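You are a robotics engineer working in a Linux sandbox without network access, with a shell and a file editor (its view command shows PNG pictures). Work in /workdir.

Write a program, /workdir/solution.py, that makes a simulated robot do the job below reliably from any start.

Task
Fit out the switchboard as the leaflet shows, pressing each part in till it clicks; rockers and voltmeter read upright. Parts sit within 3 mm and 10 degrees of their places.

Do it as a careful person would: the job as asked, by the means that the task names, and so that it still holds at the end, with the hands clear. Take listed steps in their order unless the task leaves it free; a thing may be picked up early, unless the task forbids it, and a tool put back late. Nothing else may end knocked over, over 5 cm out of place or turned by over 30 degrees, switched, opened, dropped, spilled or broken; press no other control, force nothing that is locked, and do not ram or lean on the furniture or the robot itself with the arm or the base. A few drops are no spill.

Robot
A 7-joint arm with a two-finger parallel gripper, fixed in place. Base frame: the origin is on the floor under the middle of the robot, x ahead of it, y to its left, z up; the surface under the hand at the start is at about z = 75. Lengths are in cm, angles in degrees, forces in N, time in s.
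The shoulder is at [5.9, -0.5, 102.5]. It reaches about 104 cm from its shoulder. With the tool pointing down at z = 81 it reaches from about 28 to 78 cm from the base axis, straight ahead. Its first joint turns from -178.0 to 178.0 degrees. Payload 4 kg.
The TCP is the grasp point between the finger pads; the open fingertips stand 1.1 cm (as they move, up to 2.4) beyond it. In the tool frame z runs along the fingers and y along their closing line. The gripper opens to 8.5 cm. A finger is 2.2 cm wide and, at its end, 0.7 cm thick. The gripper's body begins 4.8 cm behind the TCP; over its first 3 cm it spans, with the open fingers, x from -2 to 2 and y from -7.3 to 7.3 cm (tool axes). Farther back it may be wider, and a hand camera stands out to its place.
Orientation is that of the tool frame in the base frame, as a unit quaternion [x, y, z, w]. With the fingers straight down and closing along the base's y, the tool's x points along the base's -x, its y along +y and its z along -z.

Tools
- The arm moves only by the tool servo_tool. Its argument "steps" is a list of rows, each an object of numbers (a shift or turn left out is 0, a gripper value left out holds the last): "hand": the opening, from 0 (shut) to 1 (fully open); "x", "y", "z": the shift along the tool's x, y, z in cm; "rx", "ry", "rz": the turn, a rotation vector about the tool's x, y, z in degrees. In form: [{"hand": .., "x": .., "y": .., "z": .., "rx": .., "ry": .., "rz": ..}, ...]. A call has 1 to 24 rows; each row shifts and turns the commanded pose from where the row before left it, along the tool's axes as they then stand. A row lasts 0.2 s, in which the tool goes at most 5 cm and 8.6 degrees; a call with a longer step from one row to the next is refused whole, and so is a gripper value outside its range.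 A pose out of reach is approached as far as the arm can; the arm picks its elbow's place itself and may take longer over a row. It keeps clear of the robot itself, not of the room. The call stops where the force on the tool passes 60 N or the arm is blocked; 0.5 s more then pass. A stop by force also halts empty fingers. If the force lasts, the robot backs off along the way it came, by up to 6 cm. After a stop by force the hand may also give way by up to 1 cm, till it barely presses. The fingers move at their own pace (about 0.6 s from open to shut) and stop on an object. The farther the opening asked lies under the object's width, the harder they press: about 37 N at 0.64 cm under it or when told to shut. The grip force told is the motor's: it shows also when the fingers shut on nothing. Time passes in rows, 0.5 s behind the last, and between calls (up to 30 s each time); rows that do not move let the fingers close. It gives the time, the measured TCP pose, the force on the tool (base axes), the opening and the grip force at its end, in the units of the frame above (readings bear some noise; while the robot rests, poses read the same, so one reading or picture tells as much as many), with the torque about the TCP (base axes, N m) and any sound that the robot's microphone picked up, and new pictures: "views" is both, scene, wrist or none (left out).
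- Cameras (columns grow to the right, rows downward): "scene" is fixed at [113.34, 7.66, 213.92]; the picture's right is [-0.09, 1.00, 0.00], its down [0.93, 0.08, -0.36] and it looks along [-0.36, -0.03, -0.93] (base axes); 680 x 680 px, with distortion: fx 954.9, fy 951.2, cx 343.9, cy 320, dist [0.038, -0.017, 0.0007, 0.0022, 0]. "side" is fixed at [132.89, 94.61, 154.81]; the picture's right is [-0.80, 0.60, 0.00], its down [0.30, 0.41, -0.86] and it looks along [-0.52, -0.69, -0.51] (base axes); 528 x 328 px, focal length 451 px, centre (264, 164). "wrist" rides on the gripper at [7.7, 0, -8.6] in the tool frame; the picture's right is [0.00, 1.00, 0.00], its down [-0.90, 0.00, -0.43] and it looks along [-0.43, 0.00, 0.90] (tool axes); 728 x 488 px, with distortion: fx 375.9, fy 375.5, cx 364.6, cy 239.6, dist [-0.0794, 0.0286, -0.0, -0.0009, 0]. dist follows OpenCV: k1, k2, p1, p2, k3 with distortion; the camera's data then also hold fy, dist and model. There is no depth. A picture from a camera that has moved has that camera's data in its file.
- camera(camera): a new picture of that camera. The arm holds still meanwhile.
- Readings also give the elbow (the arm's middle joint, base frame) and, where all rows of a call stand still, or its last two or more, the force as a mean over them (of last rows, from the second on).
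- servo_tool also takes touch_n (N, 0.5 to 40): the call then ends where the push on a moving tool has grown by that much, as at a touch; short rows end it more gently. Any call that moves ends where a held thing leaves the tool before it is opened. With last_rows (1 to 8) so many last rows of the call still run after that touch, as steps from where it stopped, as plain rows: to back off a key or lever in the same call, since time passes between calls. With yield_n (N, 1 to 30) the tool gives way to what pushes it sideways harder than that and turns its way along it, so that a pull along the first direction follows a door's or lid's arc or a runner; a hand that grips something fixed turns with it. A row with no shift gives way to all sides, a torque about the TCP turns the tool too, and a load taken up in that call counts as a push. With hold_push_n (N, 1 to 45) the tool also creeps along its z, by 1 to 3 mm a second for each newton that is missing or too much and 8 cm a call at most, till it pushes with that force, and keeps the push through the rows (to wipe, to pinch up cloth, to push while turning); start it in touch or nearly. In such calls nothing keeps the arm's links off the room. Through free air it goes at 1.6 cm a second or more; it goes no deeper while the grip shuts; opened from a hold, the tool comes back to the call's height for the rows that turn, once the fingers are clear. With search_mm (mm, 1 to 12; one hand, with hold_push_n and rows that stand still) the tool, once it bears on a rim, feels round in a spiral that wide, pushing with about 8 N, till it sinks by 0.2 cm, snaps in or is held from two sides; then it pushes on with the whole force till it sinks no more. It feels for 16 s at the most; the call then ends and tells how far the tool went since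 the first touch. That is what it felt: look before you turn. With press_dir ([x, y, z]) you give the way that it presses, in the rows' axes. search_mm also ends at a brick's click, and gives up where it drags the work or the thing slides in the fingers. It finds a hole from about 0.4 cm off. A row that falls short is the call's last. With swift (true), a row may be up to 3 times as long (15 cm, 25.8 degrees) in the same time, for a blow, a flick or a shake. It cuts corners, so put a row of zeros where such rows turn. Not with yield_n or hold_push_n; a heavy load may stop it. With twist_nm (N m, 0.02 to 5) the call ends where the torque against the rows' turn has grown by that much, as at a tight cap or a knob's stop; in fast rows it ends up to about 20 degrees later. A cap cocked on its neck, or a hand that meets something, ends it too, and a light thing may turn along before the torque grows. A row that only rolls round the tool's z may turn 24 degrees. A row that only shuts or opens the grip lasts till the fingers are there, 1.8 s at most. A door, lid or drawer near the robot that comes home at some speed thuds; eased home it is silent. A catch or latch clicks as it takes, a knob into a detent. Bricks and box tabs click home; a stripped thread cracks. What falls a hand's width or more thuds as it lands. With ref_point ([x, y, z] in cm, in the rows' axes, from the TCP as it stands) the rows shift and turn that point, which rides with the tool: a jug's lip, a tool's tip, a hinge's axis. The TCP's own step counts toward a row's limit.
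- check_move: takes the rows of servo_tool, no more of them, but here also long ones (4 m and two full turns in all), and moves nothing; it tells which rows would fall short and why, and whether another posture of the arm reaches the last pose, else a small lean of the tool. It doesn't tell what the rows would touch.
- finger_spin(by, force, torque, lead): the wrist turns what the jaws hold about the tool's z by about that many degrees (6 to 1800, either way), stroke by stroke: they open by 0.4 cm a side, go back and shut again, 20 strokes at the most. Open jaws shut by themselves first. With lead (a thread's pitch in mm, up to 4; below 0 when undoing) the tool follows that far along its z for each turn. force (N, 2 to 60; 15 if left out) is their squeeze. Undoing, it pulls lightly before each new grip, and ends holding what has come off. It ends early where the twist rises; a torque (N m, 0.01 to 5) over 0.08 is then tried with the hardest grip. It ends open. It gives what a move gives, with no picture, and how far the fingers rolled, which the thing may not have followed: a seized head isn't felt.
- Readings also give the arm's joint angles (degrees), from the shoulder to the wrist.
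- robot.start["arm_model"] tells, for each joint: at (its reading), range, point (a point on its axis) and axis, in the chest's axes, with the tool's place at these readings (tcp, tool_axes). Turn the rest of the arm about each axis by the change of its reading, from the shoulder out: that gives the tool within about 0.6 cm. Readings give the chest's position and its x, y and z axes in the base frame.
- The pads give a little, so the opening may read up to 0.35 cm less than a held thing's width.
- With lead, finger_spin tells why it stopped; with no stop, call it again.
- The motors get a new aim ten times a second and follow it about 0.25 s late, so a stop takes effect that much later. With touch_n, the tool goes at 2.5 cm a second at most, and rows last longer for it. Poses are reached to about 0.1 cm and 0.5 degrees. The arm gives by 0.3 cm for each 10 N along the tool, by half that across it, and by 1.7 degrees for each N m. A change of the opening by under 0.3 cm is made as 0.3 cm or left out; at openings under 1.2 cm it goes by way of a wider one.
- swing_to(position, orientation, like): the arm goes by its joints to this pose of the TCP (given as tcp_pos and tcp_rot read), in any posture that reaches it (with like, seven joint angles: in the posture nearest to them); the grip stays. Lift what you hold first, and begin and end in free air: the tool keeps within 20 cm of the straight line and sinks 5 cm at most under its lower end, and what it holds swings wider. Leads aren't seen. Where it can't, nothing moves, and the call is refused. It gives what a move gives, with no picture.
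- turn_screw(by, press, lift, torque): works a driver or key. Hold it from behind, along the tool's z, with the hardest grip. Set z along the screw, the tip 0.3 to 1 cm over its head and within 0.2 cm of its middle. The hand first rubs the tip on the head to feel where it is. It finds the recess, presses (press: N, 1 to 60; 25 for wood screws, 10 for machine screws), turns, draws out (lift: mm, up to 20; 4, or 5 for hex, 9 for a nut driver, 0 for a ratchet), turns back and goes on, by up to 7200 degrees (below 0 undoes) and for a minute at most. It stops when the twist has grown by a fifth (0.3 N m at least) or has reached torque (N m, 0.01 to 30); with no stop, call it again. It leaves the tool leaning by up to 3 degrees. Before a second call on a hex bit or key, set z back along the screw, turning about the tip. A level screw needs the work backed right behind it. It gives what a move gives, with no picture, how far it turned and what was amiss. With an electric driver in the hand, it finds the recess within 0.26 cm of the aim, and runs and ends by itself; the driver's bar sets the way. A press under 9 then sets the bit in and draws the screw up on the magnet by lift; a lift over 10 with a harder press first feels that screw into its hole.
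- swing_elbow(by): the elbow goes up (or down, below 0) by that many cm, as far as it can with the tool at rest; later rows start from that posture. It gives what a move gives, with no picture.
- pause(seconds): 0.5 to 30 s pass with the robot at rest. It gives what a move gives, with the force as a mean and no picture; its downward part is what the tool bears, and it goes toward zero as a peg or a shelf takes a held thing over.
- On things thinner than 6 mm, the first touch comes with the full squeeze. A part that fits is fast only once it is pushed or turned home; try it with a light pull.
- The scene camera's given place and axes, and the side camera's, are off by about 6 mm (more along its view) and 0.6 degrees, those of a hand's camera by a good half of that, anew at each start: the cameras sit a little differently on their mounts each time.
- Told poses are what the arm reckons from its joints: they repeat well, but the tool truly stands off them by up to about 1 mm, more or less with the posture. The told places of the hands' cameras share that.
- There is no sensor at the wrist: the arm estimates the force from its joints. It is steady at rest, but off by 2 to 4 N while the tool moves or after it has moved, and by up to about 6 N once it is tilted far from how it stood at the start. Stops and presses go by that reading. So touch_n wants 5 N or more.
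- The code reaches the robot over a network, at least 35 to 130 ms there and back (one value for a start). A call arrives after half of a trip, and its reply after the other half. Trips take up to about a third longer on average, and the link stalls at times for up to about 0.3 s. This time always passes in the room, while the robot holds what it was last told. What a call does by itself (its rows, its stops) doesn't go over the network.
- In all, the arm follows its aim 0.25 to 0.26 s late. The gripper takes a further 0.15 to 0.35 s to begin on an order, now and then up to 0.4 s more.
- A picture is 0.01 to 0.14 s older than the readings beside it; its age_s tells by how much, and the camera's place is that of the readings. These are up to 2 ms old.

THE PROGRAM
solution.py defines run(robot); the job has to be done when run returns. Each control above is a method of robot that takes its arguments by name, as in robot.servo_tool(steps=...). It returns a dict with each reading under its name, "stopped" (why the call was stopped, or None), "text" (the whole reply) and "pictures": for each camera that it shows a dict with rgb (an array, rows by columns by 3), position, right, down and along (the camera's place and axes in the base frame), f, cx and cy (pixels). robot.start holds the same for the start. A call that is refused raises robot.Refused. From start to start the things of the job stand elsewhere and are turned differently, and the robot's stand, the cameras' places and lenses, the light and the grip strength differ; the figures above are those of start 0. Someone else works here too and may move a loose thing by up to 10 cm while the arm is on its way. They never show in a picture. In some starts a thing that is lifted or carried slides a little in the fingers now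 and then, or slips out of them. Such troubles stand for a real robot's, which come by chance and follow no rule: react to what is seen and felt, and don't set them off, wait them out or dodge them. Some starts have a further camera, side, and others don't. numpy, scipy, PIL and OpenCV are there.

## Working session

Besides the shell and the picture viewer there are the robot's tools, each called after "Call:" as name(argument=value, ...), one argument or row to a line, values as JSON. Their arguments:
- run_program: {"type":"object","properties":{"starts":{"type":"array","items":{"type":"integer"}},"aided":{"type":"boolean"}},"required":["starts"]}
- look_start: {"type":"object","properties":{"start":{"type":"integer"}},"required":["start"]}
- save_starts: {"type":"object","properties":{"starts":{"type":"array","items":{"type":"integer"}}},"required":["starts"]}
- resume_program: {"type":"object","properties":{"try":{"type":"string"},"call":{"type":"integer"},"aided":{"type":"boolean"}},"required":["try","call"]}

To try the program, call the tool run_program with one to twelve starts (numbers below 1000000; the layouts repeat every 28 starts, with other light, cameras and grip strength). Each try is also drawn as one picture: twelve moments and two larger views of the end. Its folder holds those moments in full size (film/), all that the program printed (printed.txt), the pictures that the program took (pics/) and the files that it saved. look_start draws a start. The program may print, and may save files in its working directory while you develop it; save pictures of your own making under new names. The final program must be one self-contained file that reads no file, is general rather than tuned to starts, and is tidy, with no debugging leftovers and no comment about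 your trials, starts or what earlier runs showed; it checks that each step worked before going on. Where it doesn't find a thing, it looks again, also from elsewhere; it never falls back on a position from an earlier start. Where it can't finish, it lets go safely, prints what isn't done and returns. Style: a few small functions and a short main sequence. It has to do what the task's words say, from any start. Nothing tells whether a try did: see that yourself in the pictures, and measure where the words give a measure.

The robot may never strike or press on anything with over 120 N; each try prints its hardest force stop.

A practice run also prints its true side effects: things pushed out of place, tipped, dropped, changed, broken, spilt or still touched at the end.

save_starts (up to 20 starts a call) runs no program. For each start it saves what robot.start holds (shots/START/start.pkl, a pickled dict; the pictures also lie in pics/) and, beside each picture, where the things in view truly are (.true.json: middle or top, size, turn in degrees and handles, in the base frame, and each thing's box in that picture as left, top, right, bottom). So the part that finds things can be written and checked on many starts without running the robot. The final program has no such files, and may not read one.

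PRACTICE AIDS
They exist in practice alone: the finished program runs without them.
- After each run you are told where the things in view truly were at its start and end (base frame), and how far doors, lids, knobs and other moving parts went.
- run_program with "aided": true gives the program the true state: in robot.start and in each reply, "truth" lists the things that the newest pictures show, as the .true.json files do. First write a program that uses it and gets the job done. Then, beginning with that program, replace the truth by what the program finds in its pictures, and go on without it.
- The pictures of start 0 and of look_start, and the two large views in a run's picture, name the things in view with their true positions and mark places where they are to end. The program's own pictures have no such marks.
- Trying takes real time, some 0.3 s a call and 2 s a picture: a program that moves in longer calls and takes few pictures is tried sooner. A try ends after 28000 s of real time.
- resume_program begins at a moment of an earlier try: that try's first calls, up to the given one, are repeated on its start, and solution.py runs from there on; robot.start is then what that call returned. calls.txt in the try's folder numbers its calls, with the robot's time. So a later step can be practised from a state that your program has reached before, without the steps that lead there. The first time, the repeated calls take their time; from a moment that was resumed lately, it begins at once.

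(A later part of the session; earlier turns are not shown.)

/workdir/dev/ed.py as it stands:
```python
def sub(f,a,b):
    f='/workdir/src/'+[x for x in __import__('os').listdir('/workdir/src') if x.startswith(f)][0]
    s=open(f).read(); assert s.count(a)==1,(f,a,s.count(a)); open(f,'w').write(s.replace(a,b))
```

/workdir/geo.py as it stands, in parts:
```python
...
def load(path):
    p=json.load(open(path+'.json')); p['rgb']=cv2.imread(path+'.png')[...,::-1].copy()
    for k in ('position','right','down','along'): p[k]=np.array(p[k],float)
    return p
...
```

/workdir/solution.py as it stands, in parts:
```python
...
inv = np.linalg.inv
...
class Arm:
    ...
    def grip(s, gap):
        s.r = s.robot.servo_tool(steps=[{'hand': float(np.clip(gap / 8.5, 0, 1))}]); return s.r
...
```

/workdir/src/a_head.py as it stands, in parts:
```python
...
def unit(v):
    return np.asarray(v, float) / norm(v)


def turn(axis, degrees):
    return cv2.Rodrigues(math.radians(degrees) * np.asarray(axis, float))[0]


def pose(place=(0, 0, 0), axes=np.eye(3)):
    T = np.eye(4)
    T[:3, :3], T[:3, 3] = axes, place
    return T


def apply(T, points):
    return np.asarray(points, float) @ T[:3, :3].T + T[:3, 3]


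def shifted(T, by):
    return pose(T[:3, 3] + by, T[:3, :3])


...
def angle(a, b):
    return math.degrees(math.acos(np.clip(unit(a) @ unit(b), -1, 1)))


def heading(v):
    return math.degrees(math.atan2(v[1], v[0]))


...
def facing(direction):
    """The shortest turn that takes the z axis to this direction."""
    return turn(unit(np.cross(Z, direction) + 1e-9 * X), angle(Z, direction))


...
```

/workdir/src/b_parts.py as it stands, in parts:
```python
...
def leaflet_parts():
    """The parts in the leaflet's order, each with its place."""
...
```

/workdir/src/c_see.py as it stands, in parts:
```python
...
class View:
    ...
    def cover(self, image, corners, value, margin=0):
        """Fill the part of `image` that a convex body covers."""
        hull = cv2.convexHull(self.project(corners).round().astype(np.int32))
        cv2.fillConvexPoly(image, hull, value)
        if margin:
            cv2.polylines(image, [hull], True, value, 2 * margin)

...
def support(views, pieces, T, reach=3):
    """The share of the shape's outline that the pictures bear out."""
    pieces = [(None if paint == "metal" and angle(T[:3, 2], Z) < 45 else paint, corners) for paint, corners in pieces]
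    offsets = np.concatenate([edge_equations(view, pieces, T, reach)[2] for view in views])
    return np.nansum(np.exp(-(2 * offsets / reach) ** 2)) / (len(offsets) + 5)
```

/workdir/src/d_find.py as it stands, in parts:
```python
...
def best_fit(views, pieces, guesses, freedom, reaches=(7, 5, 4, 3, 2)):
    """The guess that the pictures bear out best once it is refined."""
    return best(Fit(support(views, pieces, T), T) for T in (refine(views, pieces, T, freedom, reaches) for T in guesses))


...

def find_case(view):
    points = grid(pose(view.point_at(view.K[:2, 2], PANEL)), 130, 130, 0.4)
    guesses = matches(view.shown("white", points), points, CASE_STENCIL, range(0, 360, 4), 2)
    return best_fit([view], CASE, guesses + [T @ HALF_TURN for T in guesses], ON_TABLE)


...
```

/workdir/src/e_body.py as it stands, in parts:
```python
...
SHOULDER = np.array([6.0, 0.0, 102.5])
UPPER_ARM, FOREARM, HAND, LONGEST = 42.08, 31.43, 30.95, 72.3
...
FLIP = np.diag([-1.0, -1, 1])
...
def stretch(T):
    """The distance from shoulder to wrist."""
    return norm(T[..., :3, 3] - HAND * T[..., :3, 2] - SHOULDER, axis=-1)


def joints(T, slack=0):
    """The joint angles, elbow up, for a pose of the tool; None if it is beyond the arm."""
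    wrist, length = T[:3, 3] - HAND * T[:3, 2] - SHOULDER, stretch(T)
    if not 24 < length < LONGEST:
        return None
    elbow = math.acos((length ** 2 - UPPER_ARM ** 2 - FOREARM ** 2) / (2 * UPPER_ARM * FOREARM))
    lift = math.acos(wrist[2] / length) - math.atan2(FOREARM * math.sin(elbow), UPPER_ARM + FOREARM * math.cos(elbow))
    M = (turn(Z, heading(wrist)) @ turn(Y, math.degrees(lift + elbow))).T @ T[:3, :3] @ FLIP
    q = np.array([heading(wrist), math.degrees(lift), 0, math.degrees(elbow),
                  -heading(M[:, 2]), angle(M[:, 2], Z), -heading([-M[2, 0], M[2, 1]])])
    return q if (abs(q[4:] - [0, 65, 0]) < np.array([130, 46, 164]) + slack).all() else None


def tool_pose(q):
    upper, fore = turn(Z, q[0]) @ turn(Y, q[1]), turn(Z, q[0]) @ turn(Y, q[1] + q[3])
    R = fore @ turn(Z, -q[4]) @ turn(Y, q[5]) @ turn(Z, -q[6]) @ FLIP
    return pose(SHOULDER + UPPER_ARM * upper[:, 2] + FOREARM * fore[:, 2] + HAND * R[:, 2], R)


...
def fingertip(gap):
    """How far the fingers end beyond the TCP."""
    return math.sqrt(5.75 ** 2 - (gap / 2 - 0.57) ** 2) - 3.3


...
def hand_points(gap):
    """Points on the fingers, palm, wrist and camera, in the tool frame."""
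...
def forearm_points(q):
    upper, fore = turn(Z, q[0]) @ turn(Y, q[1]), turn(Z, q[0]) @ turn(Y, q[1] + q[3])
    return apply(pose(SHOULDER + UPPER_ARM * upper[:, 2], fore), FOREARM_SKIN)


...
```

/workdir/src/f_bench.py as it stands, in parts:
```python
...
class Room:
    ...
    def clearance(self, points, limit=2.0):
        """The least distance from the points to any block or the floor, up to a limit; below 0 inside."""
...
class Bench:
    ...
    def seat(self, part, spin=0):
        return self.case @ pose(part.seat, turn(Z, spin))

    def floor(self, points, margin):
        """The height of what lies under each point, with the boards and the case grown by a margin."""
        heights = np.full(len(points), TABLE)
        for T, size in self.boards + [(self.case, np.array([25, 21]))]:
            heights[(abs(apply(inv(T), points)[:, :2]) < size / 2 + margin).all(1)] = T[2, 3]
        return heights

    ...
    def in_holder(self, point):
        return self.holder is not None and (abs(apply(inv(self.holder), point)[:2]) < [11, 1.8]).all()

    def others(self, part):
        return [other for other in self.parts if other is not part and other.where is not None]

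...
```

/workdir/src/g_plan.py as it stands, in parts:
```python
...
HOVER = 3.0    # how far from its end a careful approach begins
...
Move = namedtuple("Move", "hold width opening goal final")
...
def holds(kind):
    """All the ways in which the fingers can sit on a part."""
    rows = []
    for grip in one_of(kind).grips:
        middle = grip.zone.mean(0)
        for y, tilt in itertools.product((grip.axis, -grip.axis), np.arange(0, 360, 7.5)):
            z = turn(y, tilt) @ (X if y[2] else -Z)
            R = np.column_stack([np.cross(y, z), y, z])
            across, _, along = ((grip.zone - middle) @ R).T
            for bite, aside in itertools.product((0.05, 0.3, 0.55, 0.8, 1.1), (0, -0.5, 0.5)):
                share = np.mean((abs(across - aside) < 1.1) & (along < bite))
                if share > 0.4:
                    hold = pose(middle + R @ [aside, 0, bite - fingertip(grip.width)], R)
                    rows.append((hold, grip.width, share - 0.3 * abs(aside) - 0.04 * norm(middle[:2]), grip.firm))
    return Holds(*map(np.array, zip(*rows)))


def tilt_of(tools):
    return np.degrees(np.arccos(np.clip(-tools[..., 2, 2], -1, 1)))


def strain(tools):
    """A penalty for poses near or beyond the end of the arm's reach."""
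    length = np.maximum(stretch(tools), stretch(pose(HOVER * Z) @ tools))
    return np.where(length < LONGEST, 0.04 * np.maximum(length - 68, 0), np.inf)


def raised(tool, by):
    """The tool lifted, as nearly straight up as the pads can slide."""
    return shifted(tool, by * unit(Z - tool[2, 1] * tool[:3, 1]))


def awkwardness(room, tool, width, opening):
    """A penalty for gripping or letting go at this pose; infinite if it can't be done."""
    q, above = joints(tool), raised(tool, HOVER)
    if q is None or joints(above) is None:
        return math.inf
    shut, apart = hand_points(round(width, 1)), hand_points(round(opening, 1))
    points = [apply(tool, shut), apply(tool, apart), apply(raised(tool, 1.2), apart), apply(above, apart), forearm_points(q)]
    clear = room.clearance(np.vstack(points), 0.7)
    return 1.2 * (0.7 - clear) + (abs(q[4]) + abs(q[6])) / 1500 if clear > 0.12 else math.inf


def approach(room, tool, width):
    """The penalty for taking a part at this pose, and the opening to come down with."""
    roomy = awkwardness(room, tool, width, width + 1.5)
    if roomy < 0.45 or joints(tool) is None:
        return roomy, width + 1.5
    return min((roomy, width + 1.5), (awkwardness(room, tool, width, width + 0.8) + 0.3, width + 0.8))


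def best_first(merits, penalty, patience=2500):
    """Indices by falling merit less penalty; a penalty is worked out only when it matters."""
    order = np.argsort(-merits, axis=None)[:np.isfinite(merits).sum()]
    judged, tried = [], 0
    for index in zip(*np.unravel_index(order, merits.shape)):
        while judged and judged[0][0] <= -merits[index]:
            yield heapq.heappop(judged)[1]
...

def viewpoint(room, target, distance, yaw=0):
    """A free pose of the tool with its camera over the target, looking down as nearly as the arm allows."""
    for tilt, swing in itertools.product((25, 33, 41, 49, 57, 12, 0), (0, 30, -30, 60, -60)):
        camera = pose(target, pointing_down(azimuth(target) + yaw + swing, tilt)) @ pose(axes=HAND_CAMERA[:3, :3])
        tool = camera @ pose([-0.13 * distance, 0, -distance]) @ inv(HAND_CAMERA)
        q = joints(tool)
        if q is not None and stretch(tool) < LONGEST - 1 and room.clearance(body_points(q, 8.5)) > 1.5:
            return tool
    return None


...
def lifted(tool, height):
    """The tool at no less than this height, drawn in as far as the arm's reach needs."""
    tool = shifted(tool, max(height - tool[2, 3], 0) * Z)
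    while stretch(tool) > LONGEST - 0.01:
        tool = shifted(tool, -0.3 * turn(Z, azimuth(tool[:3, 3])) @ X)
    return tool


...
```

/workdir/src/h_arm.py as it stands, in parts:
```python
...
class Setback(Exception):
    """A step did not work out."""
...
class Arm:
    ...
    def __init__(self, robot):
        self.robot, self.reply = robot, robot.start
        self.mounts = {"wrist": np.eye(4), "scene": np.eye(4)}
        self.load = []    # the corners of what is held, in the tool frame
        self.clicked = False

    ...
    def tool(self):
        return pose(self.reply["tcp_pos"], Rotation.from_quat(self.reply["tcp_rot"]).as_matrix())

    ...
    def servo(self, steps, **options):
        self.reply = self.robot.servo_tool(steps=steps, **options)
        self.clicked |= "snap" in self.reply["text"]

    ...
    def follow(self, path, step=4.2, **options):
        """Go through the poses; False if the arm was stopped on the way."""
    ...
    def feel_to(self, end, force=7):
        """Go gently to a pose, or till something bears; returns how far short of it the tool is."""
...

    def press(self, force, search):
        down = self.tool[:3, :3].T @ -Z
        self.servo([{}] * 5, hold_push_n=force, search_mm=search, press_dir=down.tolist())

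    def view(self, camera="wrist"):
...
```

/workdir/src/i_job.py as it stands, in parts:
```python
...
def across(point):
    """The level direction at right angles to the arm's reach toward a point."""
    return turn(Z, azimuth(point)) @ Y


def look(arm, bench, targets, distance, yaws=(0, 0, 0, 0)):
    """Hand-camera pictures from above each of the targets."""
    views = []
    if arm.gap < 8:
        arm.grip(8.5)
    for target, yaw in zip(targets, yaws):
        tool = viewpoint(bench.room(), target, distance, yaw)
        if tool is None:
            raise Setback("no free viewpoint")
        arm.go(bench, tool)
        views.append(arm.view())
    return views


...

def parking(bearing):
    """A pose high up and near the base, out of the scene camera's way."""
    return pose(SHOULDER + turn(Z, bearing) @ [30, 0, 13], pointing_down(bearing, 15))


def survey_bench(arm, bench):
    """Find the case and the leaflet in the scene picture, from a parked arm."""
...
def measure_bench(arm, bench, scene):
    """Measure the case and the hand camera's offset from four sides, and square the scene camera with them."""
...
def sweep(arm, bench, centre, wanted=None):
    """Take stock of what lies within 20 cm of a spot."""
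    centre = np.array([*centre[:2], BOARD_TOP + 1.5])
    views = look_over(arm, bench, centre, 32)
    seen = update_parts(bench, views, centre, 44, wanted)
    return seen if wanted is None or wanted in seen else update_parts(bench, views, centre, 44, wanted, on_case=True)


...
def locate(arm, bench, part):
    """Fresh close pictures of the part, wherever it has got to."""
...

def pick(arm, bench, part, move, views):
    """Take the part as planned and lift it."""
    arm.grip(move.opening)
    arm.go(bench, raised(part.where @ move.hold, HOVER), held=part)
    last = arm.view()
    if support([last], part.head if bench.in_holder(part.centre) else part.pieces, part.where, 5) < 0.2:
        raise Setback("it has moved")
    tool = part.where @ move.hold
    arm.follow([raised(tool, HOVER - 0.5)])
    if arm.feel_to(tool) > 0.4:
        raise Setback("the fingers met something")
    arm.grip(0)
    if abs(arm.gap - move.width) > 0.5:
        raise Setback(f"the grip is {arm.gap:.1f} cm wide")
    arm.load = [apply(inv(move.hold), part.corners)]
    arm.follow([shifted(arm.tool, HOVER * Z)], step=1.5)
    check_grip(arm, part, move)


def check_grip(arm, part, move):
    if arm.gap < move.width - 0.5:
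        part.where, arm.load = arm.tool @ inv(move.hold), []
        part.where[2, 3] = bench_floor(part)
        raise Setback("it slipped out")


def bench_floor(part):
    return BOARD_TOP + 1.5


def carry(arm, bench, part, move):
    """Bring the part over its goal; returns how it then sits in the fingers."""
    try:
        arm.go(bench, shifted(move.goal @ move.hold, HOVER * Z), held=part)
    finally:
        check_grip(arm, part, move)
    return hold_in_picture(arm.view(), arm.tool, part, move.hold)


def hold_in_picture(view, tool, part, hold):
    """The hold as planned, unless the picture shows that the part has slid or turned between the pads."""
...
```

```bash
cd /workdir; cat > /tmp/e.py <<'EOF'
exec(open('/workdir/dev/ed.py').read())
s=open('src/e_body.py').read()
a=s.index('def joints('); b=s.index('def tool_pose')
s=s[:a]+'''def joint_angles(tools):
    """The joint angles, elbow up, for a stack of the tool's poses."""
    wrist, length = tools[:, :3, 3] - HAND * tools[:, :3, 2] - SHOULDER, stretch(tools)
    elbow = np.arccos(np.clip((length ** 2 - UPPER_ARM ** 2 - FOREARM ** 2) / (2 * UPPER_ARM * FOREARM), -1, 1))
    lift = np.arccos(wrist[:, 2] / length) - np.arctan2(FOREARM * np.sin(elbow), UPPER_ARM + FOREARM * np.cos(elbow))
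    bearing = np.arctan2(wrist[:, 1], wrist[:, 0])
    forearm = Rotation.from_euler("ZY", np.c_[bearing, lift + elbow]).as_matrix()
    M = forearm.transpose(0, 2, 1) @ tools[:, :3, :3] @ FLIP
    return np.degrees(np.c_[bearing, lift, 0 * lift, elbow, -np.arctan2(M[:, 1, 2], M[:, 0, 2]),
                            np.arccos(np.clip(M[:, 2, 2], -1, 1)), -np.arctan2(M[:, 2, 1], -M[:, 2, 0])])


def within_reach(tools, slack=0):
    wrist_free = (abs(joint_angles(tools)[:, 4:] - [0, 65, 0]) < np.array([130, 46, 164]) + slack).all(1)
    return wrist_free & (24 < stretch(tools)) & (stretch(tools) < LONGEST)


def joints(tool, slack=0):
    """The joint angles for a pose of the tool; None if it is beyond the arm."""
    return joint_angles(tool[None])[0] if within_reach(tool[None], slack)[0] else None


'''+s[b:]
open('src/e_body.py','w').write(s)
s=open('src/g_plan.py').read()
a=s.index('def tilt_of'); b=s.index('def viewpoint')
s=s[:a]+'''def tilt_of(tools):
    return np.degrees(np.arccos(np.clip(-tools[..., 2, 2], -1, 1)))


def strain(tools):
    """A penalty for poses that twist the wrist or stretch the arm; infinite if they can't be come down to."""
    stack = tools.reshape(-1, 4, 4)
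    above = pose(HOVER * Z) @ stack
    cost = 0.04 * np.maximum(stretch(above) - 68, 0) + abs(joint_angles(stack)[:, [4, 6]]).sum(1) / 1500
    return np.where(within_reach(stack) & within_reach(above), cost, np.inf).reshape(tools.shape[:-2])


def raised(tool, by):
    """The tool lifted, as nearly straight up as the pads can slide."""
    return shifted(tool, by * unit(Z - tool[2, 1] * tool[:3, 1]))


def crowding(room, tool, width, opening):
    """A penalty for gripping or letting go close to other things; infinite if the hand would touch them."""
    shut, apart = hand_points(round(width, 1)), hand_points(round(opening, 1))
    points = [apply(tool, shut), *[apply(raised(tool, by), apart) for by in (0, 1.2, HOVER)],
              forearm_points(joint_angles(tool[None])[0])]
    clear = room.clearance(np.vstack(points), 0.7)
    return 1.2 * (0.7 - clear) if clear > 0.12 else math.inf


def approach(room, tool, width):
    """The penalty for taking a part at this pose, and the opening to come down with."""
    roomy = crowding(room, tool, width, width + 1.5)
    if roomy < 0.3:
        return roomy, width + 1.5
    return min((roomy, width + 1.5), (crowding(room, tool, width, width + 0.8) + 0.3, width + 0.8))


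def best_first(merits, penalty):
    """Indices by falling merit less penalty. The longer the search takes, the sooner it settles for one."""
    judged = []
    for tried, index in enumerate(np.argsort(-merits)[:min(np.isfinite(merits).sum(), 3000)]):
        while judged and judged[0][0] <= tried / 1500 - merits[index]:
            yield heapq.heappop(judged)[1]
        cost = penalty(index)
        if cost < math.inf:
            heapq.heappush(judged, (cost - merits[index], index))
    yield from (index for _, index in sorted(judged))


def pickings(room, part, where):
    """The merit of each hold where the part now is, and a function for its penalty and opening."""
    options = holds(part.kind)
    tools, merits = where @ options.poses, np.full(len(options.poses), -np.inf)
    steep = tilt_of(tools) < 62
    merits[steep] = options.merits[steep] - strain(tools[steep]) - (tilt_of(tools[steep]) / 70) ** 3
    return merits, lru_cache(maxsize=None)(lambda i: approach(room, tools[i], options.widths[i]))


def seating(bench, room, part):
    """A function that gives the best way to take the part from a pose and press it in with the same hold."""
    options, seats = holds(part.kind), np.array([bench.seat(part, spin) for spin in part.spins])
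    tilts, costs = tilt_of(options.poses), np.full((len(options.poses), len(seats)), np.inf)
    fit = options.firm & (tilts < (65 if part.kind == "breaker" else 31))
    costs[fit] = strain(seats @ options.poses[fit, None]) + 0.012 * tilts[fit, None]
    if part.kind == "breaker":
        costs[:, 1] += 1.5    # the leaflet shows its button toward the rockers
    goals = seats[costs.argmin(1)]
    placing = lru_cache(maxsize=None)(lambda i: crowding(room, goals[i] @ options.poses[i], options.widths[i], options.widths[i] + 0.8))

    def move_from(where):
        merits, picking = pickings(room, part, where)
        for i in best_first(merits - costs.min(1), lambda i: placing(i) + (placing(i) < math.inf and picking(i)[0])):
            return Move(options.poses[i], options.widths[i], picking(i)[1], goals[i], True)
        return None

    return move_from


def resting_places(bench, room, part, hold, width, up):
    """Poses on the mat, handiest first, where the held part can be let go with `up` pointing up."""
    attitude = pose(axes=facing(up).T) @ pose(-part.middle)
    attitude[2, 3] -= apply(attitude, part.corners)[:, 2].min()
    needed = 3.5 + norm(part.corners - part.middle, axis=1).max()
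    spots = [spot for spot, free in bench.spots if free > min(needed, 13.5)
             and all(norm(other.centre - spot) > needed + 3 for other in bench.others(part))]
    if not spots:
        return
    goals = np.array([pose(spot, turn(Z, yaw)) @ attitude for spot in spots for yaw in range(0, 360, 15)])
    merits = -strain(goals @ hold) - np.arange(len(goals)) / 1200 - 0.006 * abs(stretch(goals @ hold) - 54)
    for index in best_first(merits, lambda index: crowding(room, goals[index] @ hold, width, width + 1.2)):
        yield goals[index]


def move_to_mat(bench, room, part, where, ups, next_move):
    """The best way to set the part on the mat with one of `ups` pointing up, so that `next_move` is possible."""
    options, (merits, picking), ups = holds(part.kind), pickings(room, part, where), np.array(ups)
    level = abs(options.poses[:, :3, 1] @ ups.T)
    tilts = np.degrees(np.arccos(np.clip(-options.poses[:, :3, 2] @ ups.T, -1, 1)))
    costs = np.where((level < 0.2) & (tilts < 72), level + (tilts / 70) ** 3, np.inf)
    ups = ups[costs.argmin(1)]

    def penalty(i):
        lowest = (apply(options.poses[i], hand_points(round(options.widths[i], 1))) @ ups[i]).min()
        clear = lowest - (part.corners @ ups[i]).min()
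        return picking(i)[0] + max(0, 0.8 - clear) if clear > 0.25 else math.inf

    for i in itertools.islice(best_first(merits - costs.min(1), penalty), 4):
        hold, width = options.poses[i], options.widths[i]
        for goal in itertools.islice(resting_places(bench, room, part, hold, width, ups[i]), 0, 25, 6):
            if next_move(goal):
                return Move(hold, width, picking(i)[1], goal, False)
    return None


def plan(bench, part):
    """The next move: into the seat; else upright onto the mat; else onto the mat on its side."""
    room = bench.room(part)
    seat_it = seating(bench, room, part)

    def stand_it(where):
        return move_to_mat(bench, room, part, where, [Z], seat_it)

    return ((part.readable and seat_it(part.where)) or stand_it(part.where)
            or (part.lying and move_to_mat(bench, room, part, part.where, part.lying, stand_it)))


'''+s[b:]
s=s.replace("(0.05, 0.3, 0.55, 0.8, 1.1), (0, -0.5, 0.5))","(-0.15, 0.05, 0.3, 0.55, 0.8, 1.1), (0, -0.5, 0.5))").replace("if share > 0.4:","if share > 0.33:")
open('src/g_plan.py','w').write(s)
EOF
python3 /tmp/e.py; (timeout 500 python3 dev/t7.py 5 6 11 > /tmp/a.txt 2>&1 &  timeout 500 python3 dev/t7.py 13 24 27 > /tmp/b.txt 2>&1; wait); cat /tmp/a.txt /tmp/b.txt | grep -v "orange\|red breaker"
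```

```text
5 [ 49.57 -51.91] -32.73854834529725 16
   voltmeter mat[X w3.7+1.5 tilt 39>38 j7 -56>-142 tip z0.2] seat[X w3.7+1.5 tilt 0>0 j7 48>-77 tip z0.3] 1.8s
   outlet seat[X w3.7+1.5 tilt 15>15 j7 -3>-6 tip z0.8] 1.1s
   cap seat[X w3.3+1.5 tilt 15>15 j7 -9>-6 tip z0.7] 1.2s
   green rocker mat[Y w4.3+1.5 tilt 16>52 j7 -13>147 tip z0.5] seat[X w2.4+1.5 tilt 0>0 j7 3>109 tip z0.7] 0.5s
   white rocker mat[Y w4.3+1.5 tilt 37>45 j7 -101>-35 tip z-0.1] seat[X w2.4+1.5 tilt 0>0 j7 3>108 tip z0.5] 0.5s
   blue rocker mat[Y w4.3+1.5 tilt 45>38 j7 -56>141 tip z-0.1] seat[X w2.4+1.5 tilt 0>0 j7 3>107 tip z0.5] 0.4s
   red rocker mat[Z w3.2+1.5 tilt 16>8 j7 -84>-12 tip z-0.2] mat[Y w4.3+1.5 tilt 37>45 j7 -39>144 tip z0.4] seat[X w2.4+1.5 tilt 8>8 j7 3>101 tip z0.5] 1.0s
   yellow rocker mat[Y w4.3+1.5 tilt 15>16 j7 -37>18 tip z0.5] mat[Y w4.3+1.5 tilt 29>52 j7 7>147 tip z0.4] seat[Y w4.3+1.5 tilt 15>15 j7 -113>19 tip z0.5] 0.6s
   blue breaker seat[Y w2.0+1.5 tilt 15>15 j7 87>24 tip z1.1] 0.2s
   cover seat[Y w3.8+1.5 tilt 0>0 j7 73>22 tip z0.8] 0.2s
6 [61.84  8.37] 87.13497327124671 16
   voltmeter mat[X w3.7+1.5 tilt 16>60 j7 71>-152 tip z0.4] seat[X w3.7+1.5 tilt 0>0 j7 95>-7 tip z0.3] 2.2s
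   outlet mat[X w3.7+0.8 tilt 15>1 j7 -52>-57 tip z0.1] seat[X w3.7+1.5 tilt 46>30 j7 -151>-2 tip z1.0] 5.8s
   cap seat[Y w3.3+1.5 tilt 0>0 j7 7>-3 tip z0.2] 1.0s
   green rocker seat[Y w4.3+1.5 tilt 60>0 j7 152>87 tip z0.4] 0.4s
   white rocker mat[Y w4.3+1.5 tilt 22>60 j7 -35>-152 tip z0.4] seat[X w2.4+1.5 tilt 0>0 j7 20>-7 tip z0.5] 0.4s
   blue rocker mat[Y w4.3+1.5 tilt 29>52 j7 8>-143 tip z0.3] seat[X w2.4+1.5 tilt 0>0 j7 5>-11 tip z0.5] 0.4s
   red rocker mat[Y w4.3+1.5 tilt 4>16 j7 13>60 tip z1.0] mat[Y w4.3+1.5 tilt 22>60 j7 -64>-152 tip z0.3] seat[X w2.4+1.5 tilt 0>0 j7 20>-16 tip z0.5] 0.9s
   yellow rocker mat[Y w4.3+1.5 tilt 37>45 j7 22>-139 tip z-0.1] seat[X w2.4+1.5 tilt 0>0 j7 5>-20 tip z0.5] 0.3s
   blue breaker seat[Y w2.0+1.5 tilt 0>0 j7 56>72 tip z0.8] 0.1s
   cover seat[Y w3.8+1.5 tilt 8>0 j7 35>80 tip z0.8] 0.0s
11 [62.49 -6.53] 89.31860133639387 16
   voltmeter seat[X w3.7+1.5 tilt 0>0 j7 13>-153 tip z0.3] 0.8s
   outlet seat[X w3.7+1.5 tilt 0>0 j7 -44>1 tip z0.3] 1.0s
   cap seat[X w3.3+1.5 tilt 32>23 j7 -113>1 tip z0.3] 2.3s
   green rocker mat[Y w4.3+1.5 tilt 24>68 j7 13>-152 tip z0.5] seat[X w2.4+1.5 tilt 0>0 j7 6>15 tip z0.7] 0.3s
   white rocker mat[Y w4.3+1.5 tilt 30>52 j7 91>-147 tip z-0.1] seat[X w2.4+1.5 tilt 0>0 j7 6>10 tip z0.5] 0.5s
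   blue rocker mat[Y w4.3+1.5 tilt 3>7 j7 17>-66 tip z0.4] mat[Y w4.3+1.5 tilt 37>45 j7 35>-143 tip z0.4] seat[X w2.4+1.5 tilt 0>0 j7 6>6 tip z0.5] 0.7s
   red rocker seat[X w2.4+1.5 tilt 0>0 j7 30>1 tip z0.5] 0.1s
   yellow rocker mat[Y w4.3+1.5 tilt 37>45 j7 70>-143 tip z-0.1] seat[X w2.4+1.5 tilt 0>0 j7 6>-3 tip z0.5] 0.5s
   blue breaker seat[Y w2.0+1.5 tilt 0>0 j7 68>87 tip z0.8] 0.1s
   cover seat[Y w3.8+1.5 tilt 0>0 j7 73>-85 tip z0.8] 0.1s
13 [ 44.92 -48.54] 45.01215891056161 16
   voltmeter seat[X w3.7+1.5 tilt 3>0 j7 -7>12 tip z0.3] 1.0s
   outlet seat[X w3.7+1.5 tilt 0>0 j7 -2>2 tip z0.3] 1.3s
   cap seat[X w3.3+1.5 tilt 8>8 j7 -7>2 tip z0.5] 1.3s
   green rocker mat[Y w4.3+1.5 tilt 22>60 j7 64>151 tip z-0.0] seat[X w2.4+1.5 tilt 0>0 j7 158>14 tip z0.7] 0.5s
   white rocker mat[Y w4.3+1.5 tilt 34>45 j7 84>-136 tip z-0.1] seat[X w2.4+1.5 tilt 0>0 j7 8>10 tip z0.5] 0.5s
   blue rocker seat[Y w4.3+1.5 tilt 38>8 j7 -50>-92 tip z0.6] 0.4s
   red rocker mat[Y w4.3+1.5 tilt 22>60 j7 38>151 tip z0.3] seat[X w2.4+1.5 tilt 0>0 j7 158>2 tip z0.5] 0.4s
   yellow rocker seat[Y w4.3+1.5 tilt 38>8 j7 86>80 tip z0.6] 0.4s
   blue breaker seat[Y w2.0+1.5 tilt 0>0 j7 71>88 tip z0.8] 0.1s
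   cover seat[Y w3.8+1.5 tilt 0>0 j7 34>-84 tip z0.8] 0.2s
24 [57.57 -2.04] 10.952111609779388 16
   voltmeter seat[X w3.7+1.5 tilt 0>0 j7 87>-69 tip z0.3] 0.7s
   outlet mat[X w3.7+1.5 tilt 19>60 j7 83>-149 tip z0.3] seat[Y w3.7+1.5 tilt 0>0 j7 0>5 tip z0.3] 2.9s
   cap mat[Y w3.3+1.5 tilt 6>60 j7 21>149 tip z0.8] seat[X w3.3+1.5 tilt 0>0 j7 0>5 tip z0.2] 2.2s
   green rocker mat[Y w4.3+1.5 tilt 0>0 j7 -12>-29 tip z0.4] mat[Y w4.3+1.5 tilt 37>45 j7 18>-143 tip z0.4] seat[X w2.4+1.5 tilt 0>0 j7 0>-75 tip z0.7] 0.5s
   white rocker mat[Y w4.3+1.5 tilt 22>60 j7 -53>-149 tip z0.4] seat[X w2.4+1.5 tilt 0>0 j7 0>-76 tip z0.5] 0.3s
   blue rocker mat[Y w4.3+1.5 tilt 30>52 j7 -11>-146 tip z0.5] seat[X w2.4+1.5 tilt 0>0 j7 0>-77 tip z0.5] 0.3s
   red rocker mat[Y w4.3+1.5 tilt 44>38 j7 -42>-138 tip z-0.1] seat[X w2.4+1.5 tilt 0>0 j7 0>-78 tip z0.5] 0.4s
   yellow rocker mat[Y w4.3+1.5 tilt 37>45 j7 52>-143 tip z-0.1] seat[X w2.4+1.5 tilt 0>0 j7 0>-79 tip z0.5] 0.4s
   blue breaker seat[Y w2.0+1.5 tilt 0>0 j7 63>17 tip z0.8] 0.1s
   cover seat[Y w3.8+1.5 tilt 0>0 j7 36>20 tip z0.8] 0.0s
27 [60.08 -8.2 ] 90.52190145638781 16
   voltmeter seat[X w3.7+1.5 tilt 0>0 j7 -13>61 tip z0.3] 0.7s
   outlet seat[Y w3.7+1.5 tilt 7>8 j7 8>6 tip z0.6] 0.9s
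   cap seat[X w3.3+1.5 tilt 0>0 j7 -45>4 tip z0.2] 1.4s
   green rocker seat[X w2.4+1.5 tilt 0>0 j7 33>18 tip z0.7] 0.1s
   white rocker mat[Y w4.3+1.5 tilt 1>0 j7 -24>-2 tip z0.4] mat[Y w4.3+1.5 tilt 29>52 j7 -1>-145 tip z0.4] seat[X w2.4+1.5 tilt 0>0 j7 13>14 tip z0.5] 0.5s
   blue rocker mat[Y w4.3+1.5 tilt 10>8 j7 56>-14 tip z0.5] mat[Y w4.3+1.5 tilt 14>68 j7 147>-153 tip z0.3] seat[X w2.4+1.5 tilt 0>0 j7 13>9 tip z0.5] 0.7s
   red rocker mat[Y w4.3+1.5 tilt 37>45 j7 -123>39 tip z-0.1] seat[X w2.4+1.5 tilt 0>0 j7 13>5 tip z0.5] 0.5s
   yellow rocker mat[Y w4.3+1.5 tilt 37>45 j7 -55>-141 tip z-0.1] seat[X w2.4+1.5 tilt 0>0 j7 13>-0 tip z0.5] 0.4s
   blue breaker seat[Y w2.0+1.5 tilt 0>0 j7 68>90 tip z0.8] 0.1s
   cover NONE 0.5s
```

```bash
cd /workdir; cat > /tmp/e.py <<'EOF'
exec(open('/workdir/dev/ed.py').read())
sub('f_','''    def floor(self, points, margin):''','''    def case_shape(self):
        """The case as it now looks, with the parts that are in it."""
        return CASE + [(paint, apply(inv(self.case) @ part.where, corners + 0.01 * Z))
                       for part in self.parts if part.seated for paint, corners in part.head]

    def move_case(self, case):
        for part in self.parts:
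            if part.seated:
                part.where = case @ inv(self.case) @ part.where
        self.case = case

    def floor(self, points, margin):''')
sub('d_','''def find_case(view):''','''def find_case(view, shape=CASE):''')
sub('d_','''    return best_fit([view], CASE, guesses + [T @ HALF_TURN for T in guesses], ON_TABLE)''','''    return best_fit([view], shape, guesses + [T @ HALF_TURN for T in guesses], ON_TABLE)''')
sub('h_','''    def press(self, force, search):
        down = self.tool[:3, :3].T @ -Z
        self.servo([{}] * 5, hold_push_n=force, search_mm=search, press_dir=down.tolist())
''','''    def feel_round(self, millimetres):
        """Bear down on a rim and circle till the hole is found, then push."""
        down = self.tool[:3, :3].T @ -Z
        self.servo([{}] * 5, hold_push_n=20, search_mm=millimetres, press_dir=down.tolist())

    def push(self, force):
        self.follow([shifted(self.tool, -(0.3 + 0.035 * force) * Z)], step=0.15, touch_n=force)
''')
s=open('src/i_job.py').read()
a=s.index('def pick(')
s=s[:a]+'''def pick(arm, bench, part, move, views):
    """Take the part as planned, after a last look from just above it, and lift it."""
    arm.grip(move.opening)
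    arm.go(bench, raised(part.where @ move.hold, HOVER), held=part)
    last = arm.view()
    note("hover", bench=bench, part=part, views=views + [last], move=move)
    if support([last], part.head if bench.in_holder(part.centre) else part.pieces, part.where, 8) < 0.25:
        raise Setback("it has moved")
    tool = part.where @ move.hold
    arm.follow([raised(tool, HOVER - 0.5)])
    if arm.feel_to(tool) > 0.4:
        raise Setback("the fingers met something")
    arm.grip(0)
    if abs(arm.gap - move.width) > 0.6:
        raise Setback(f"the grip is {arm.gap:.1f} cm wide")
    arm.hold, arm.load = move.hold, [apply(inv(move.hold), part.corners)]
    arm.follow([shifted(arm.tool, HOVER * Z)], step=1.5)
    check_grip(arm, move)


def check_grip(arm, move):
    if arm.gap < max(move.width - 0.8, 0.25):
        arm.load = []
        raise Setback("it slipped out")


def carry(arm, bench, part, move, goal):
    """Bring the part over a goal and see how it then sits in the fingers. Returns the picture."""
    try:
        arm.go(bench, shifted(goal @ arm.hold, HOVER * Z), held=part)
    finally:
        check_grip(arm, move)
    view = arm.view()
    note("carried", bench=bench, part=part, views=[view], move=move, hold=arm.hold)
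    view.cover(view.free, apply(arm.tool, arm.load[0]), 0, 10)
    return view


def let_go(arm, part, where, opening):
    arm.grip(opening)
    arm.load, part.where = [], where
    arm.follow([raised(arm.tool, HOVER)], step=1.5)


def set_down(arm, bench, part, move, goal):
    carry(arm, bench, part, move, goal)
    if arm.feel_to(shifted(goal @ arm.hold, -0.05 * Z)) > 1:
        raise Setback("something is in the way on the mat")
    let_go(arm, part, arm.tool @ inv(arm.hold), move.width + 1.2)


def follow_case(arm, bench, part, view):
    """Whether the case is still where it was; if not, it is found again from higher up."""
    shape = bench.case_shape()
    if support([view], shape, bench.case, 8) > 0.3:
        return True
    views = look_over(arm, bench, bench.case[:3, 3], 34, part)
    fit = best_fit(views, shape, [find_case(view, shape).pose for view in views], ON_TABLE)
    if fit.score < 0.35:
        raise Setback("the case was not found again")
    bench.move_case(fit.pose)
    return False


def press_in(arm, bench, part, move):
    """Feel the part into its seat and push till it clicks."""
    seat = inv(bench.case) @ move.goal
    if not follow_case(arm, bench, part, carry(arm, bench, part, move, move.goal)):
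        carry(arm, bench, part, move, bench.case @ seat)
    home, arm.clicked = bench.case @ seat @ arm.hold, False
    for search, force in ((3, 22), (5, 30), (7, 38)):
        arm.follow([shifted(home, (HOVER - 0.5) * Z)])
        if arm.feel_to(home) > 0.4 and not arm.clicked:
            arm.feel_round(search)
        if not arm.clicked and arm.tool[2, 3] < home[2, 3] + 0.6:
            arm.push(force)
        check_grip(arm, move)
        if arm.clicked:
            let_go(arm, part, bench.case @ seat, move.width + 0.8)
            part.seated = True
            return
        arm.follow([shifted(arm.tool, (home[2, 3] + HOVER - arm.tool[2, 3]) * Z)], step=1)
    raise Setback("it did not click")


def recover(arm, bench, part, move):
    """After a setback, end with empty fingers in free air; what is held is set on the mat."""
    if arm.load:
        arm.follow([lifted(arm.tool, PANEL + 7)], step=1.5)
        ups = sorted([Z] + part.lying, key=lambda up: up @ arm.hold[:3, 2])[:2]
        places = (resting_places(bench, bench.room(part), part, arm.hold, move.width, up) for up in ups)
        for goal in itertools.islice(itertools.chain(*places), 0, 30, 10):
            try:
                return set_down(arm, bench, part, move, goal)
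            except Setback:
                if not arm.load:
                    break
    arm.grip(arm.gap + 1.5)
    arm.load = []
    arm.follow([lifted(arm.tool, PANEL + 7)], step=1.5)


def install(arm, bench, part):
    for _ in range(10):
        move = None
        try:
            views = locate(arm, bench, part)
            move = plan(bench, part)
            if not move:
                raise Setback("there is no way to take it")
            pick(arm, bench, part, move, views)
            if move.final:
                press_in(arm, bench, part, move)
                return True
            set_down(arm, bench, part, move, move.goal)
        except Setback as setback:
            print(f"{part.name}: {setback}")
            recover(arm, bench, part, move)
    return False


def run(robot):
    arm, bench = Arm(robot), Bench(leaflet_parts())
    try:
        measure_bench(arm, bench, survey_bench(arm, bench))
        for board, _ in bench.boards:
            sweep(arm, bench, board[:3, 3])
        for part in bench.parts:
            if not install(arm, bench, part):
                break
        arm.follow([lifted(arm.tool, PANEL + 16)])
    except (Setback, robot.Refused) as setback:
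        print(setback)
    left = [part.name for part in bench.parts if not part.seated]
    print("Not fitted: " + ", ".join(left) if left else "All parts are fitted.")
'''
a=s.index('def look('); b=s.index('def parking')
s=s[:a]+'''def look(arm, bench, targets, distance, yaws=(0, 0, 0, 0), held=None):
    """Hand-camera pictures from above each of the targets."""
    views = []
    if held is None and arm.gap < 8:
        arm.grip(8.5)
    for target, yaw in zip(targets, yaws):
        tool = viewpoint(bench.room(held), target, distance, yaw)
        if tool is None:
            raise Setback("no free viewpoint")
        arm.go(bench, tool, held)
        views.append(arm.view())
        for corners in arm.load:
            views[-1].cover(views[-1].free, apply(arm.tool, corners), 0, 10)
    return views


def look_over(arm, bench, centre, distance, held=None):
    """Two pictures of a spot from either side of it, the nearer side first."""
    sides = [centre + side * 0.22 * distance * across(centre) for side in (-1, 1)]
    return look(arm, bench, sorted(sides, key=lambda p: norm(p - arm.tool[:3, 3])), distance, held=held)


'''+s[b:]
open('src/i_job.py','w').write(s)
sub('h_','''        self.load = []    # the corners of what is held, in the tool frame
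''','''        self.hold, self.load = None, []    # the tool's pose on the held part, and that part's corners in the tool frame
''')
EOF
python3 /tmp/e.py
cat > dev/tail.py <<'EOF'


# ================================================================ development only
import copy, pickle, time, traceback, re
np.set_printoptions(precision=2, suppress=True, linewidth=170)
LOG, PICS, TRACE, STATE = [], [], [], {"t": 0, "truth": []}
TN = {'voltmeter': 'round voltmeter', 'outlet': 'black power outlet', 'cap': 'red outlet cap', 'cover': 'clear breaker cover'}


def say(*a):
    TRACE.append(f"{STATE['t']:6.1f} " + " ".join(map(str, a)))


class Spy:
    def __init__(self, robot):
        self.robot, self.start, self.Refused, self.n = robot, robot.start, robot.Refused, 0

    def __getattr__(self, name):
        def call(**k):
            r = getattr(self.robot, name)(**k)
            self.n += 1
            STATE["t"] = r.get("clock", STATE["t"])
            STATE["last"] = r
            heard = re.findall(r"heard: [^\n]*|the tool went[^\n]*", r["text"])
            opts = {a: b for a, b in k.items() if a not in ("steps", "press_dir", "position", "like", "orientation")}
            if name != "camera":
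                say(f"   #{self.n} {name} n={len(k.get('steps', []))} {opts or ''} p={np.array(r['tcp_pos'])} F={np.array(r['contact_force']).round(1)} gap={r['finger_gap']}",
                    *heard, (r["stopped"] or "")[:60])
            return r
        return call


_view = Arm.view


def dev_view(self, camera="wrist"):
    v = _view(self, camera)
    r = STATE["last"]
    p = dict(r["pictures"][camera])
    p["rgb"] = cv2.imencode(".png", np.asarray(p["rgb"]))[1]
    p.update(tool=self.tool, gap=self.gap, truth=r.get("truth", []), mount=self.mounts[camera], kind=camera, elbow=self.reply["elbow"],
             t=STATE["t"], call=self.robot.n)
    v.index, v.truth, v.tool = len(PICS), p["truth"], self.tool
    PICS.append(p)
    return v


Arm.view = dev_view


def off(part, T, views):
    ts = [t for v in views[::-1] for t in v.truth if t["name"] == TN.get(part.name, part.name)]
    if T is None or not ts:
        return "?"
    c = apply(T, part.middle)
    t = min(ts, key=lambda t: norm(c - t["centre"]))
    return f"{c - t['centre']} tilt {angle(T[:3, 2], Z):.0f}/{t['tilt']} yaw {heading(T[:3, 0]):.0f}/{t['yaw']:.0f}"


def snapshot(bench):
    return dict(case=bench.case, leaflet=bench.leaflet, holder=bench.holder, boards=bench.boards, spots=bench.spots,
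                parts=[(p.where, p.readable, p.seated) for p in bench.parts])


def note(tag, bench, part, views, **k):
    if "move" in k:
        k["move"] = tuple(k["move"])
    LOG.append(dict(tag=tag, bench=snapshot(bench), part=bench.parts.index(part) if part else None, views=[v.index for v in views], t=STATE["t"], **k))
    if tag == "hover":
        say("hover", len(LOG) - 1, f"sup {support(views[-1:], part.head if bench.in_holder(part.centre) else part.pieces, part.where, 8):.2f}", off(part, part.where, views))
    if tag == "carried":
        T = views[0].tool @ inv(k["hold"])
        say("carried", len(LOG) - 1, f"sup {support(views, part.pieces, T, 8):.2f} case {support(views, bench.case_shape(), bench.case, 8):.2f}", off(part, T, views))


_update, _plan, _run, _recover = update_parts, plan, run, recover


def update_parts(bench, views, centre, size, wanted=None, on_case=False):
    note("update", bench, wanted, views, centre=centre, size=size, on_case=on_case)
    t0 = time.process_time()
    seen = _update(bench, views, centre, size, wanted, on_case)
    say("update", len(LOG) - 1, wanted and wanted.name, f"size {size} cpu {time.process_time() - t0:.1f}", "seen" if wanted in seen else "NOT SEEN" if wanted else [p.name for p in seen],
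        off(wanted, wanted.where, views) if wanted else "")
    return seen


def plan(bench, part):
    note("plan", bench, part, [])
    t0 = time.process_time()
    m = _plan(bench, part)
    if m:
        a, b = part.where @ m.hold, m.goal @ m.hold
        say("PLAN", len(LOG) - 1, part.name, f"{'seat' if m.final else 'mat'} {'XYZ'[abs(m.hold[:3, 1]).argmax()]} w{m.width:.1f}+{m.opening - m.width:.1f} tilt {tilt_of(a):.0f}>{tilt_of(b):.0f}",
            f"readable {part.readable} tip {apply(m.hold, [0, 0, fingertip(m.width)])} pick {a[:3, 3]} place {b[:3, 3]} cpu {time.process_time() - t0:.1f}")
    return m


def recover(arm, bench, part, *a):
    say("SETBACK", part.name, traceback.format_exc().strip().splitlines()[-1])
    return _recover(arm, bench, part, *a)


def run(robot):
    try:
        _run(Spy(robot))
    except Exception:
        print(traceback.format_exc()[-900:])
    finally:
        print("t", STATE["t"], "pics", len(PICS))
        open("trace.txt", "w").write("\n".join(TRACE) + "\n")
        pickle.dump((LOG, PICS), open("log.pkl", "wb"))
EOF
cat > mk.sh <<'EOF'
#!/bin/sh
# dev build: sources + logging tail;  "final": sources only, without the note() hooks
cd /workdir
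if [ "$1" = final ]; then cat src/*.py | grep -v '^ *note(' > solution.py; else cat src/*.py dev/tail.py $2 > solution.py; fi
python3 -m py_compile solution.py && wc -l solution.py
EOF
chmod +x mk.sh; ./mk.sh; python3 -m pyflakes solution.py 2>&1 | head
```

```text
1531 solution.py
python3.13: No module named pyflakes
```

Call:
run_program(
  starts=[0,5,11],
  aided=true,
)

```text
start 0: the program ran to its end; ended at 322 s after 214 calls; force stops 0; side effects: none; picture: runs/009_start0/film.png
truly, at the start (base frame, cm): switchboard case middle [63.0, 2.5, 77.3], turned -7.0 degrees; round voltmeter middle [61.1, -27.0, 77.4], turned -101.0 degrees; black power outlet middle [59.6, -34.7, 77.4], turned -148.0 degrees; red outlet cap middle [69.7, -18.0, 76.8], turned -98.0 degrees; green rocker middle [52.4, -24.8, 77.1], turned -107.0 degrees; white rocker middle [50.9, -30.2, 77.1], turned 79.0 degrees; blue rocker middle [51.7, -13.9, 76.8], turned 110.0 degrees; red rocker middle [61.9, -19.2, 77.1], turned -153.0 degrees; yellow rocker middle [47.4, -35.1, 77.1], turned 88.0 degrees; orange breaker middle [57.3, 34.8, 77.5], turned 90.0 degrees; orange breaker middle [57.3, 26.0, 77.5], turned 90.0 degrees; red breaker middle [57.3, 21.6, 77.5], turned 90.0 degrees; red breaker middle [57.3, 39.2, 77.5], turned 90.0 degrees; blue breaker middle [57.3, 30.4, 77.5], turned 90.0 degrees; clear breaker cover middle [48.8, 30.4, 77.3], turned 90.0 degrees; switchboard leaflet middle [32.3, -1.3, 88.3], turned 92.0 degrees
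truly, at the end (base frame, cm): switchboard case middle [63.0, 2.5, 77.3], turned -7.0 degrees; round voltmeter middle [58.9, 9.8, 78.9], turned -7.0 degrees; black power outlet middle [68.8, 8.6, 78.8], turned -108.0 degrees; red outlet cap middle [68.8, 8.6, 80.4], turned -71.0 degrees; green rocker middle [54.3, 3.9, 78.9], turned -7.0 degrees; white rocker middle [50.9, -30.2, 77.1], turned 79.0 degrees; blue rocker middle [51.7, -13.9, 76.8], turned 110.0 degrees; red rocker middle [61.6, -27.9, 77.1], turned -160.0 degrees; yellow rocker middle [47.4, -35.1, 77.1], turned 88.0 degrees; orange breaker middle [57.3, 34.8, 77.5], turned 90.0 degrees; orange breaker middle [57.3, 26.0, 77.5], turned 90.0 degrees; red breaker middle [57.3, 21.6, 77.5], turned 90.0 degrees; red breaker middle [57.3, 39.2, 77.5], turned 90.0 degrees; blue breaker middle [57.3, 30.4, 77.5], turned 90.0 degrees; clear breaker cover middle [48.8, 30.4, 77.3], turned 90.0 degrees; switchboard leaflet middle [32.3, -1.3, 88.3], turned 92.0 degrees
voltmeter: it did not click
cap: it did not click
white rocker: no free viewpoint
white rocker: no free viewpoint
white rocker: no free viewpoint
white rocker: no free viewpoint
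white rocker: no free viewpoint
white rocker: no free viewpoint
white rocker: no free viewpoint
white rocker: no free viewpoint
white rocker: no free viewpoint
white rocker: no free viewpoint
Not fitted: white rocker, blue rocker, red rocker, yellow rocker, orange breaker, orange breaker, red breaker, red breaker, blue breaker, cover
t 321.7 pics 39

start 5: the program ran to its end; ended at 1000 s after 642 calls; force stops 0; side effects: none; picture: runs/009_start5/film.png
truly, at the start (base frame, cm): switchboard case middle [49.5, -51.8, 77.3], turned -33.0 degrees; round voltmeter middle [7.9, -61.9, 76.7], turned 69.0 degrees; black power outlet middle [26.7, -75.5, 77.4], turned 48.0 degrees; red outlet cap middle [41.1, -68.4, 76.8], turned 120.0 degrees; green rocker middle [24.8, -48.6, 76.5], turned 97.0 degrees; white rocker middle [34.7, -66.0, 77.1], turned -131.0 degrees; blue rocker middle [21.5, -63.9, 77.1], turned -22.0 degrees; red rocker middle [33.8, -58.6, 76.8], turned 21.0 degrees; yellow rocker middle [19.3, -71.2, 77.1], turned 73.0 degrees; orange breaker middle [66.3, -22.9, 77.5], turned 45.0 degrees; orange breaker middle [60.1, -29.1, 77.5], turned 45.0 degrees; red breaker middle [56.9, -32.2, 77.5], turned 45.0 degrees; red breaker middle [69.5, -19.9, 77.5], turned 45.0 degrees; blue breaker middle [63.2, -26.0, 77.5], turned 45.0 degrees; clear breaker cover middle [60.5, -17.1, 77.3], turned -125.0 degrees; switchboard leaflet middle [26.6, -25.1, 88.3], turned 45.0 degrees
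truly, at the end (base frame, cm): switchboard case middle [49.5, -51.8, 77.3], turned -33.0 degrees; round voltmeter middle [49.0, -43.4, 78.8], turned -33.0 degrees; black power outlet middle [57.4, -48.8, 78.8], turned 68.0 degrees; red outlet cap middle [57.4, -48.8, 80.4], turned 135.0 degrees; green rocker middle [42.3, -46.7, 78.9], turned -33.0 degrees; white rocker middle [46.0, -49.1, 78.9], turned -33.0 degrees; blue rocker middle [49.7, -51.5, 78.9], turned -33.0 degrees; red rocker middle [53.4, -53.9, 78.9], turned -33.0 degrees; yellow rocker middle [57.1, -56.3, 78.9], turned -33.0 degrees; orange breaker middle [38.6, -52.4, 79.2], turned -33.0 degrees; orange breaker middle [42.3, -54.8, 79.2], turned -33.0 degrees; red breaker middle [49.7, -59.6, 79.2], turned -33.0 degrees; red breaker middle [46.0, -57.2, 79.2], turned -33.0 degrees; blue breaker middle [53.4, -62.0, 79.2], turned -32.0 degrees; clear breaker cover middle [45.1, -56.4, 80.4], turned 148.0 degrees; switchboard leaflet middle [26.6, -25.1, 88.3], turned 45.0 degrees
cover: it did not click
cover: it did not click
cover: there is no way to take it
cover: there is no way to take it
cover: there is no way to take it
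cover: there is no way to take it
cover: there is no way to take it
cover: it did not click
cover: there is no way to take it
cover: there is no way to take it
Not fitted: cover
t 1000.1 pics 152

start 11: the program ran to its end; ended at 855 s after 560 calls; force stops 0; side effects: none; picture: runs/009_start11/film.png
truly, at the start (base frame, cm): switchboard case middle [62.4, -6.6, 77.3], turned 89.0 degrees; round voltmeter middle [59.5, -34.5, 77.4], turned -128.0 degrees; black power outlet middle [67.2, -29.7, 77.4], turned 97.0 degrees; red outlet cap middle [61.5, -23.1, 76.4], turned 93.0 degrees; green rocker middle [45.7, -22.9, 76.8], turned 131.0 degrees; white rocker middle [69.2, -24.6, 77.1], turned -69.0 degrees; blue rocker middle [46.6, -38.0, 77.1], turned -27.0 degrees; red rocker middle [57.9, -29.0, 77.5], turned 91.0 degrees; yellow rocker middle [54.1, -45.1, 77.1], turned -86.0 degrees; orange breaker middle [57.4, 25.3, 77.5], turned 90.0 degrees; orange breaker middle [57.3, 16.5, 77.5], turned 90.0 degrees; red breaker middle [57.3, 12.1, 77.5], turned 90.0 degrees; red breaker middle [57.4, 29.7, 77.5], turned 90.0 degrees; blue breaker middle [57.3, 20.9, 77.5], turned 90.0 degrees; clear breaker cover middle [49.7, 22.5, 77.3], turned -80.0 degrees; switchboard leaflet middle [31.5, -7.5, 88.3], turned 90.0 degrees
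truly, at the end (base frame, cm): switchboard case middle [62.4, -6.6, 77.3], turned 89.0 degrees; round voltmeter middle [55.5, -11.5, 78.8], turned 90.0 degrees; black power outlet middle [55.6, -1.5, 78.8], turned 162.0 degrees; red outlet cap middle [55.6, -1.5, 80.4], turned 170.0 degrees; green rocker middle [61.9, -15.4, 78.9], turned 89.0 degrees; white rocker middle [61.9, -11.0, 78.9], turned 89.0 degrees; blue rocker middle [62.0, -6.6, 78.9], turned 89.0 degrees; red rocker middle [62.0, -2.2, 78.9], turned 89.0 degrees; yellow rocker middle [62.1, 2.2, 78.9], turned 89.0 degrees; orange breaker middle [68.7, -11.1, 79.2], turned 89.0 degrees; orange breaker middle [68.7, -15.5, 79.2], turned 89.0 degrees; red breaker middle [68.8, -2.3, 79.2], turned 89.0 degrees; red breaker middle [68.8, -6.7, 79.2], turned 89.0 degrees; blue breaker middle [68.9, 2.1, 79.2], turned 89.0 degrees; clear breaker cover middle [68.8, -6.7, 80.4], turned 89.0 degrees; breaker board middle [57.3, 20.9, 76.2], turned 90.0 degrees
voltmeter: it has moved
green rocker: stopped on the way: stopped in row 3: the arm was blocked (upper arm on something outside); the commanded pose is now the measured one
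white rocker: stopped on the way: stopped in row 11: the arm was blocked (upper arm on something outside); the commanded pose is now the measured one
yellow rocker: stopped on the way: stopped in row 11: the arm was blocked (upper arm on something outside); the commanded pose is now the measured one
yellow rocker: something is in the way on the mat
yellow rocker: something is in the way on the mat
yellow rocker: it has moved
yellow rocker: something is in the way on the mat
yellow rocker: it has moved
All parts are fitted.
t 855.0 pics 123
```

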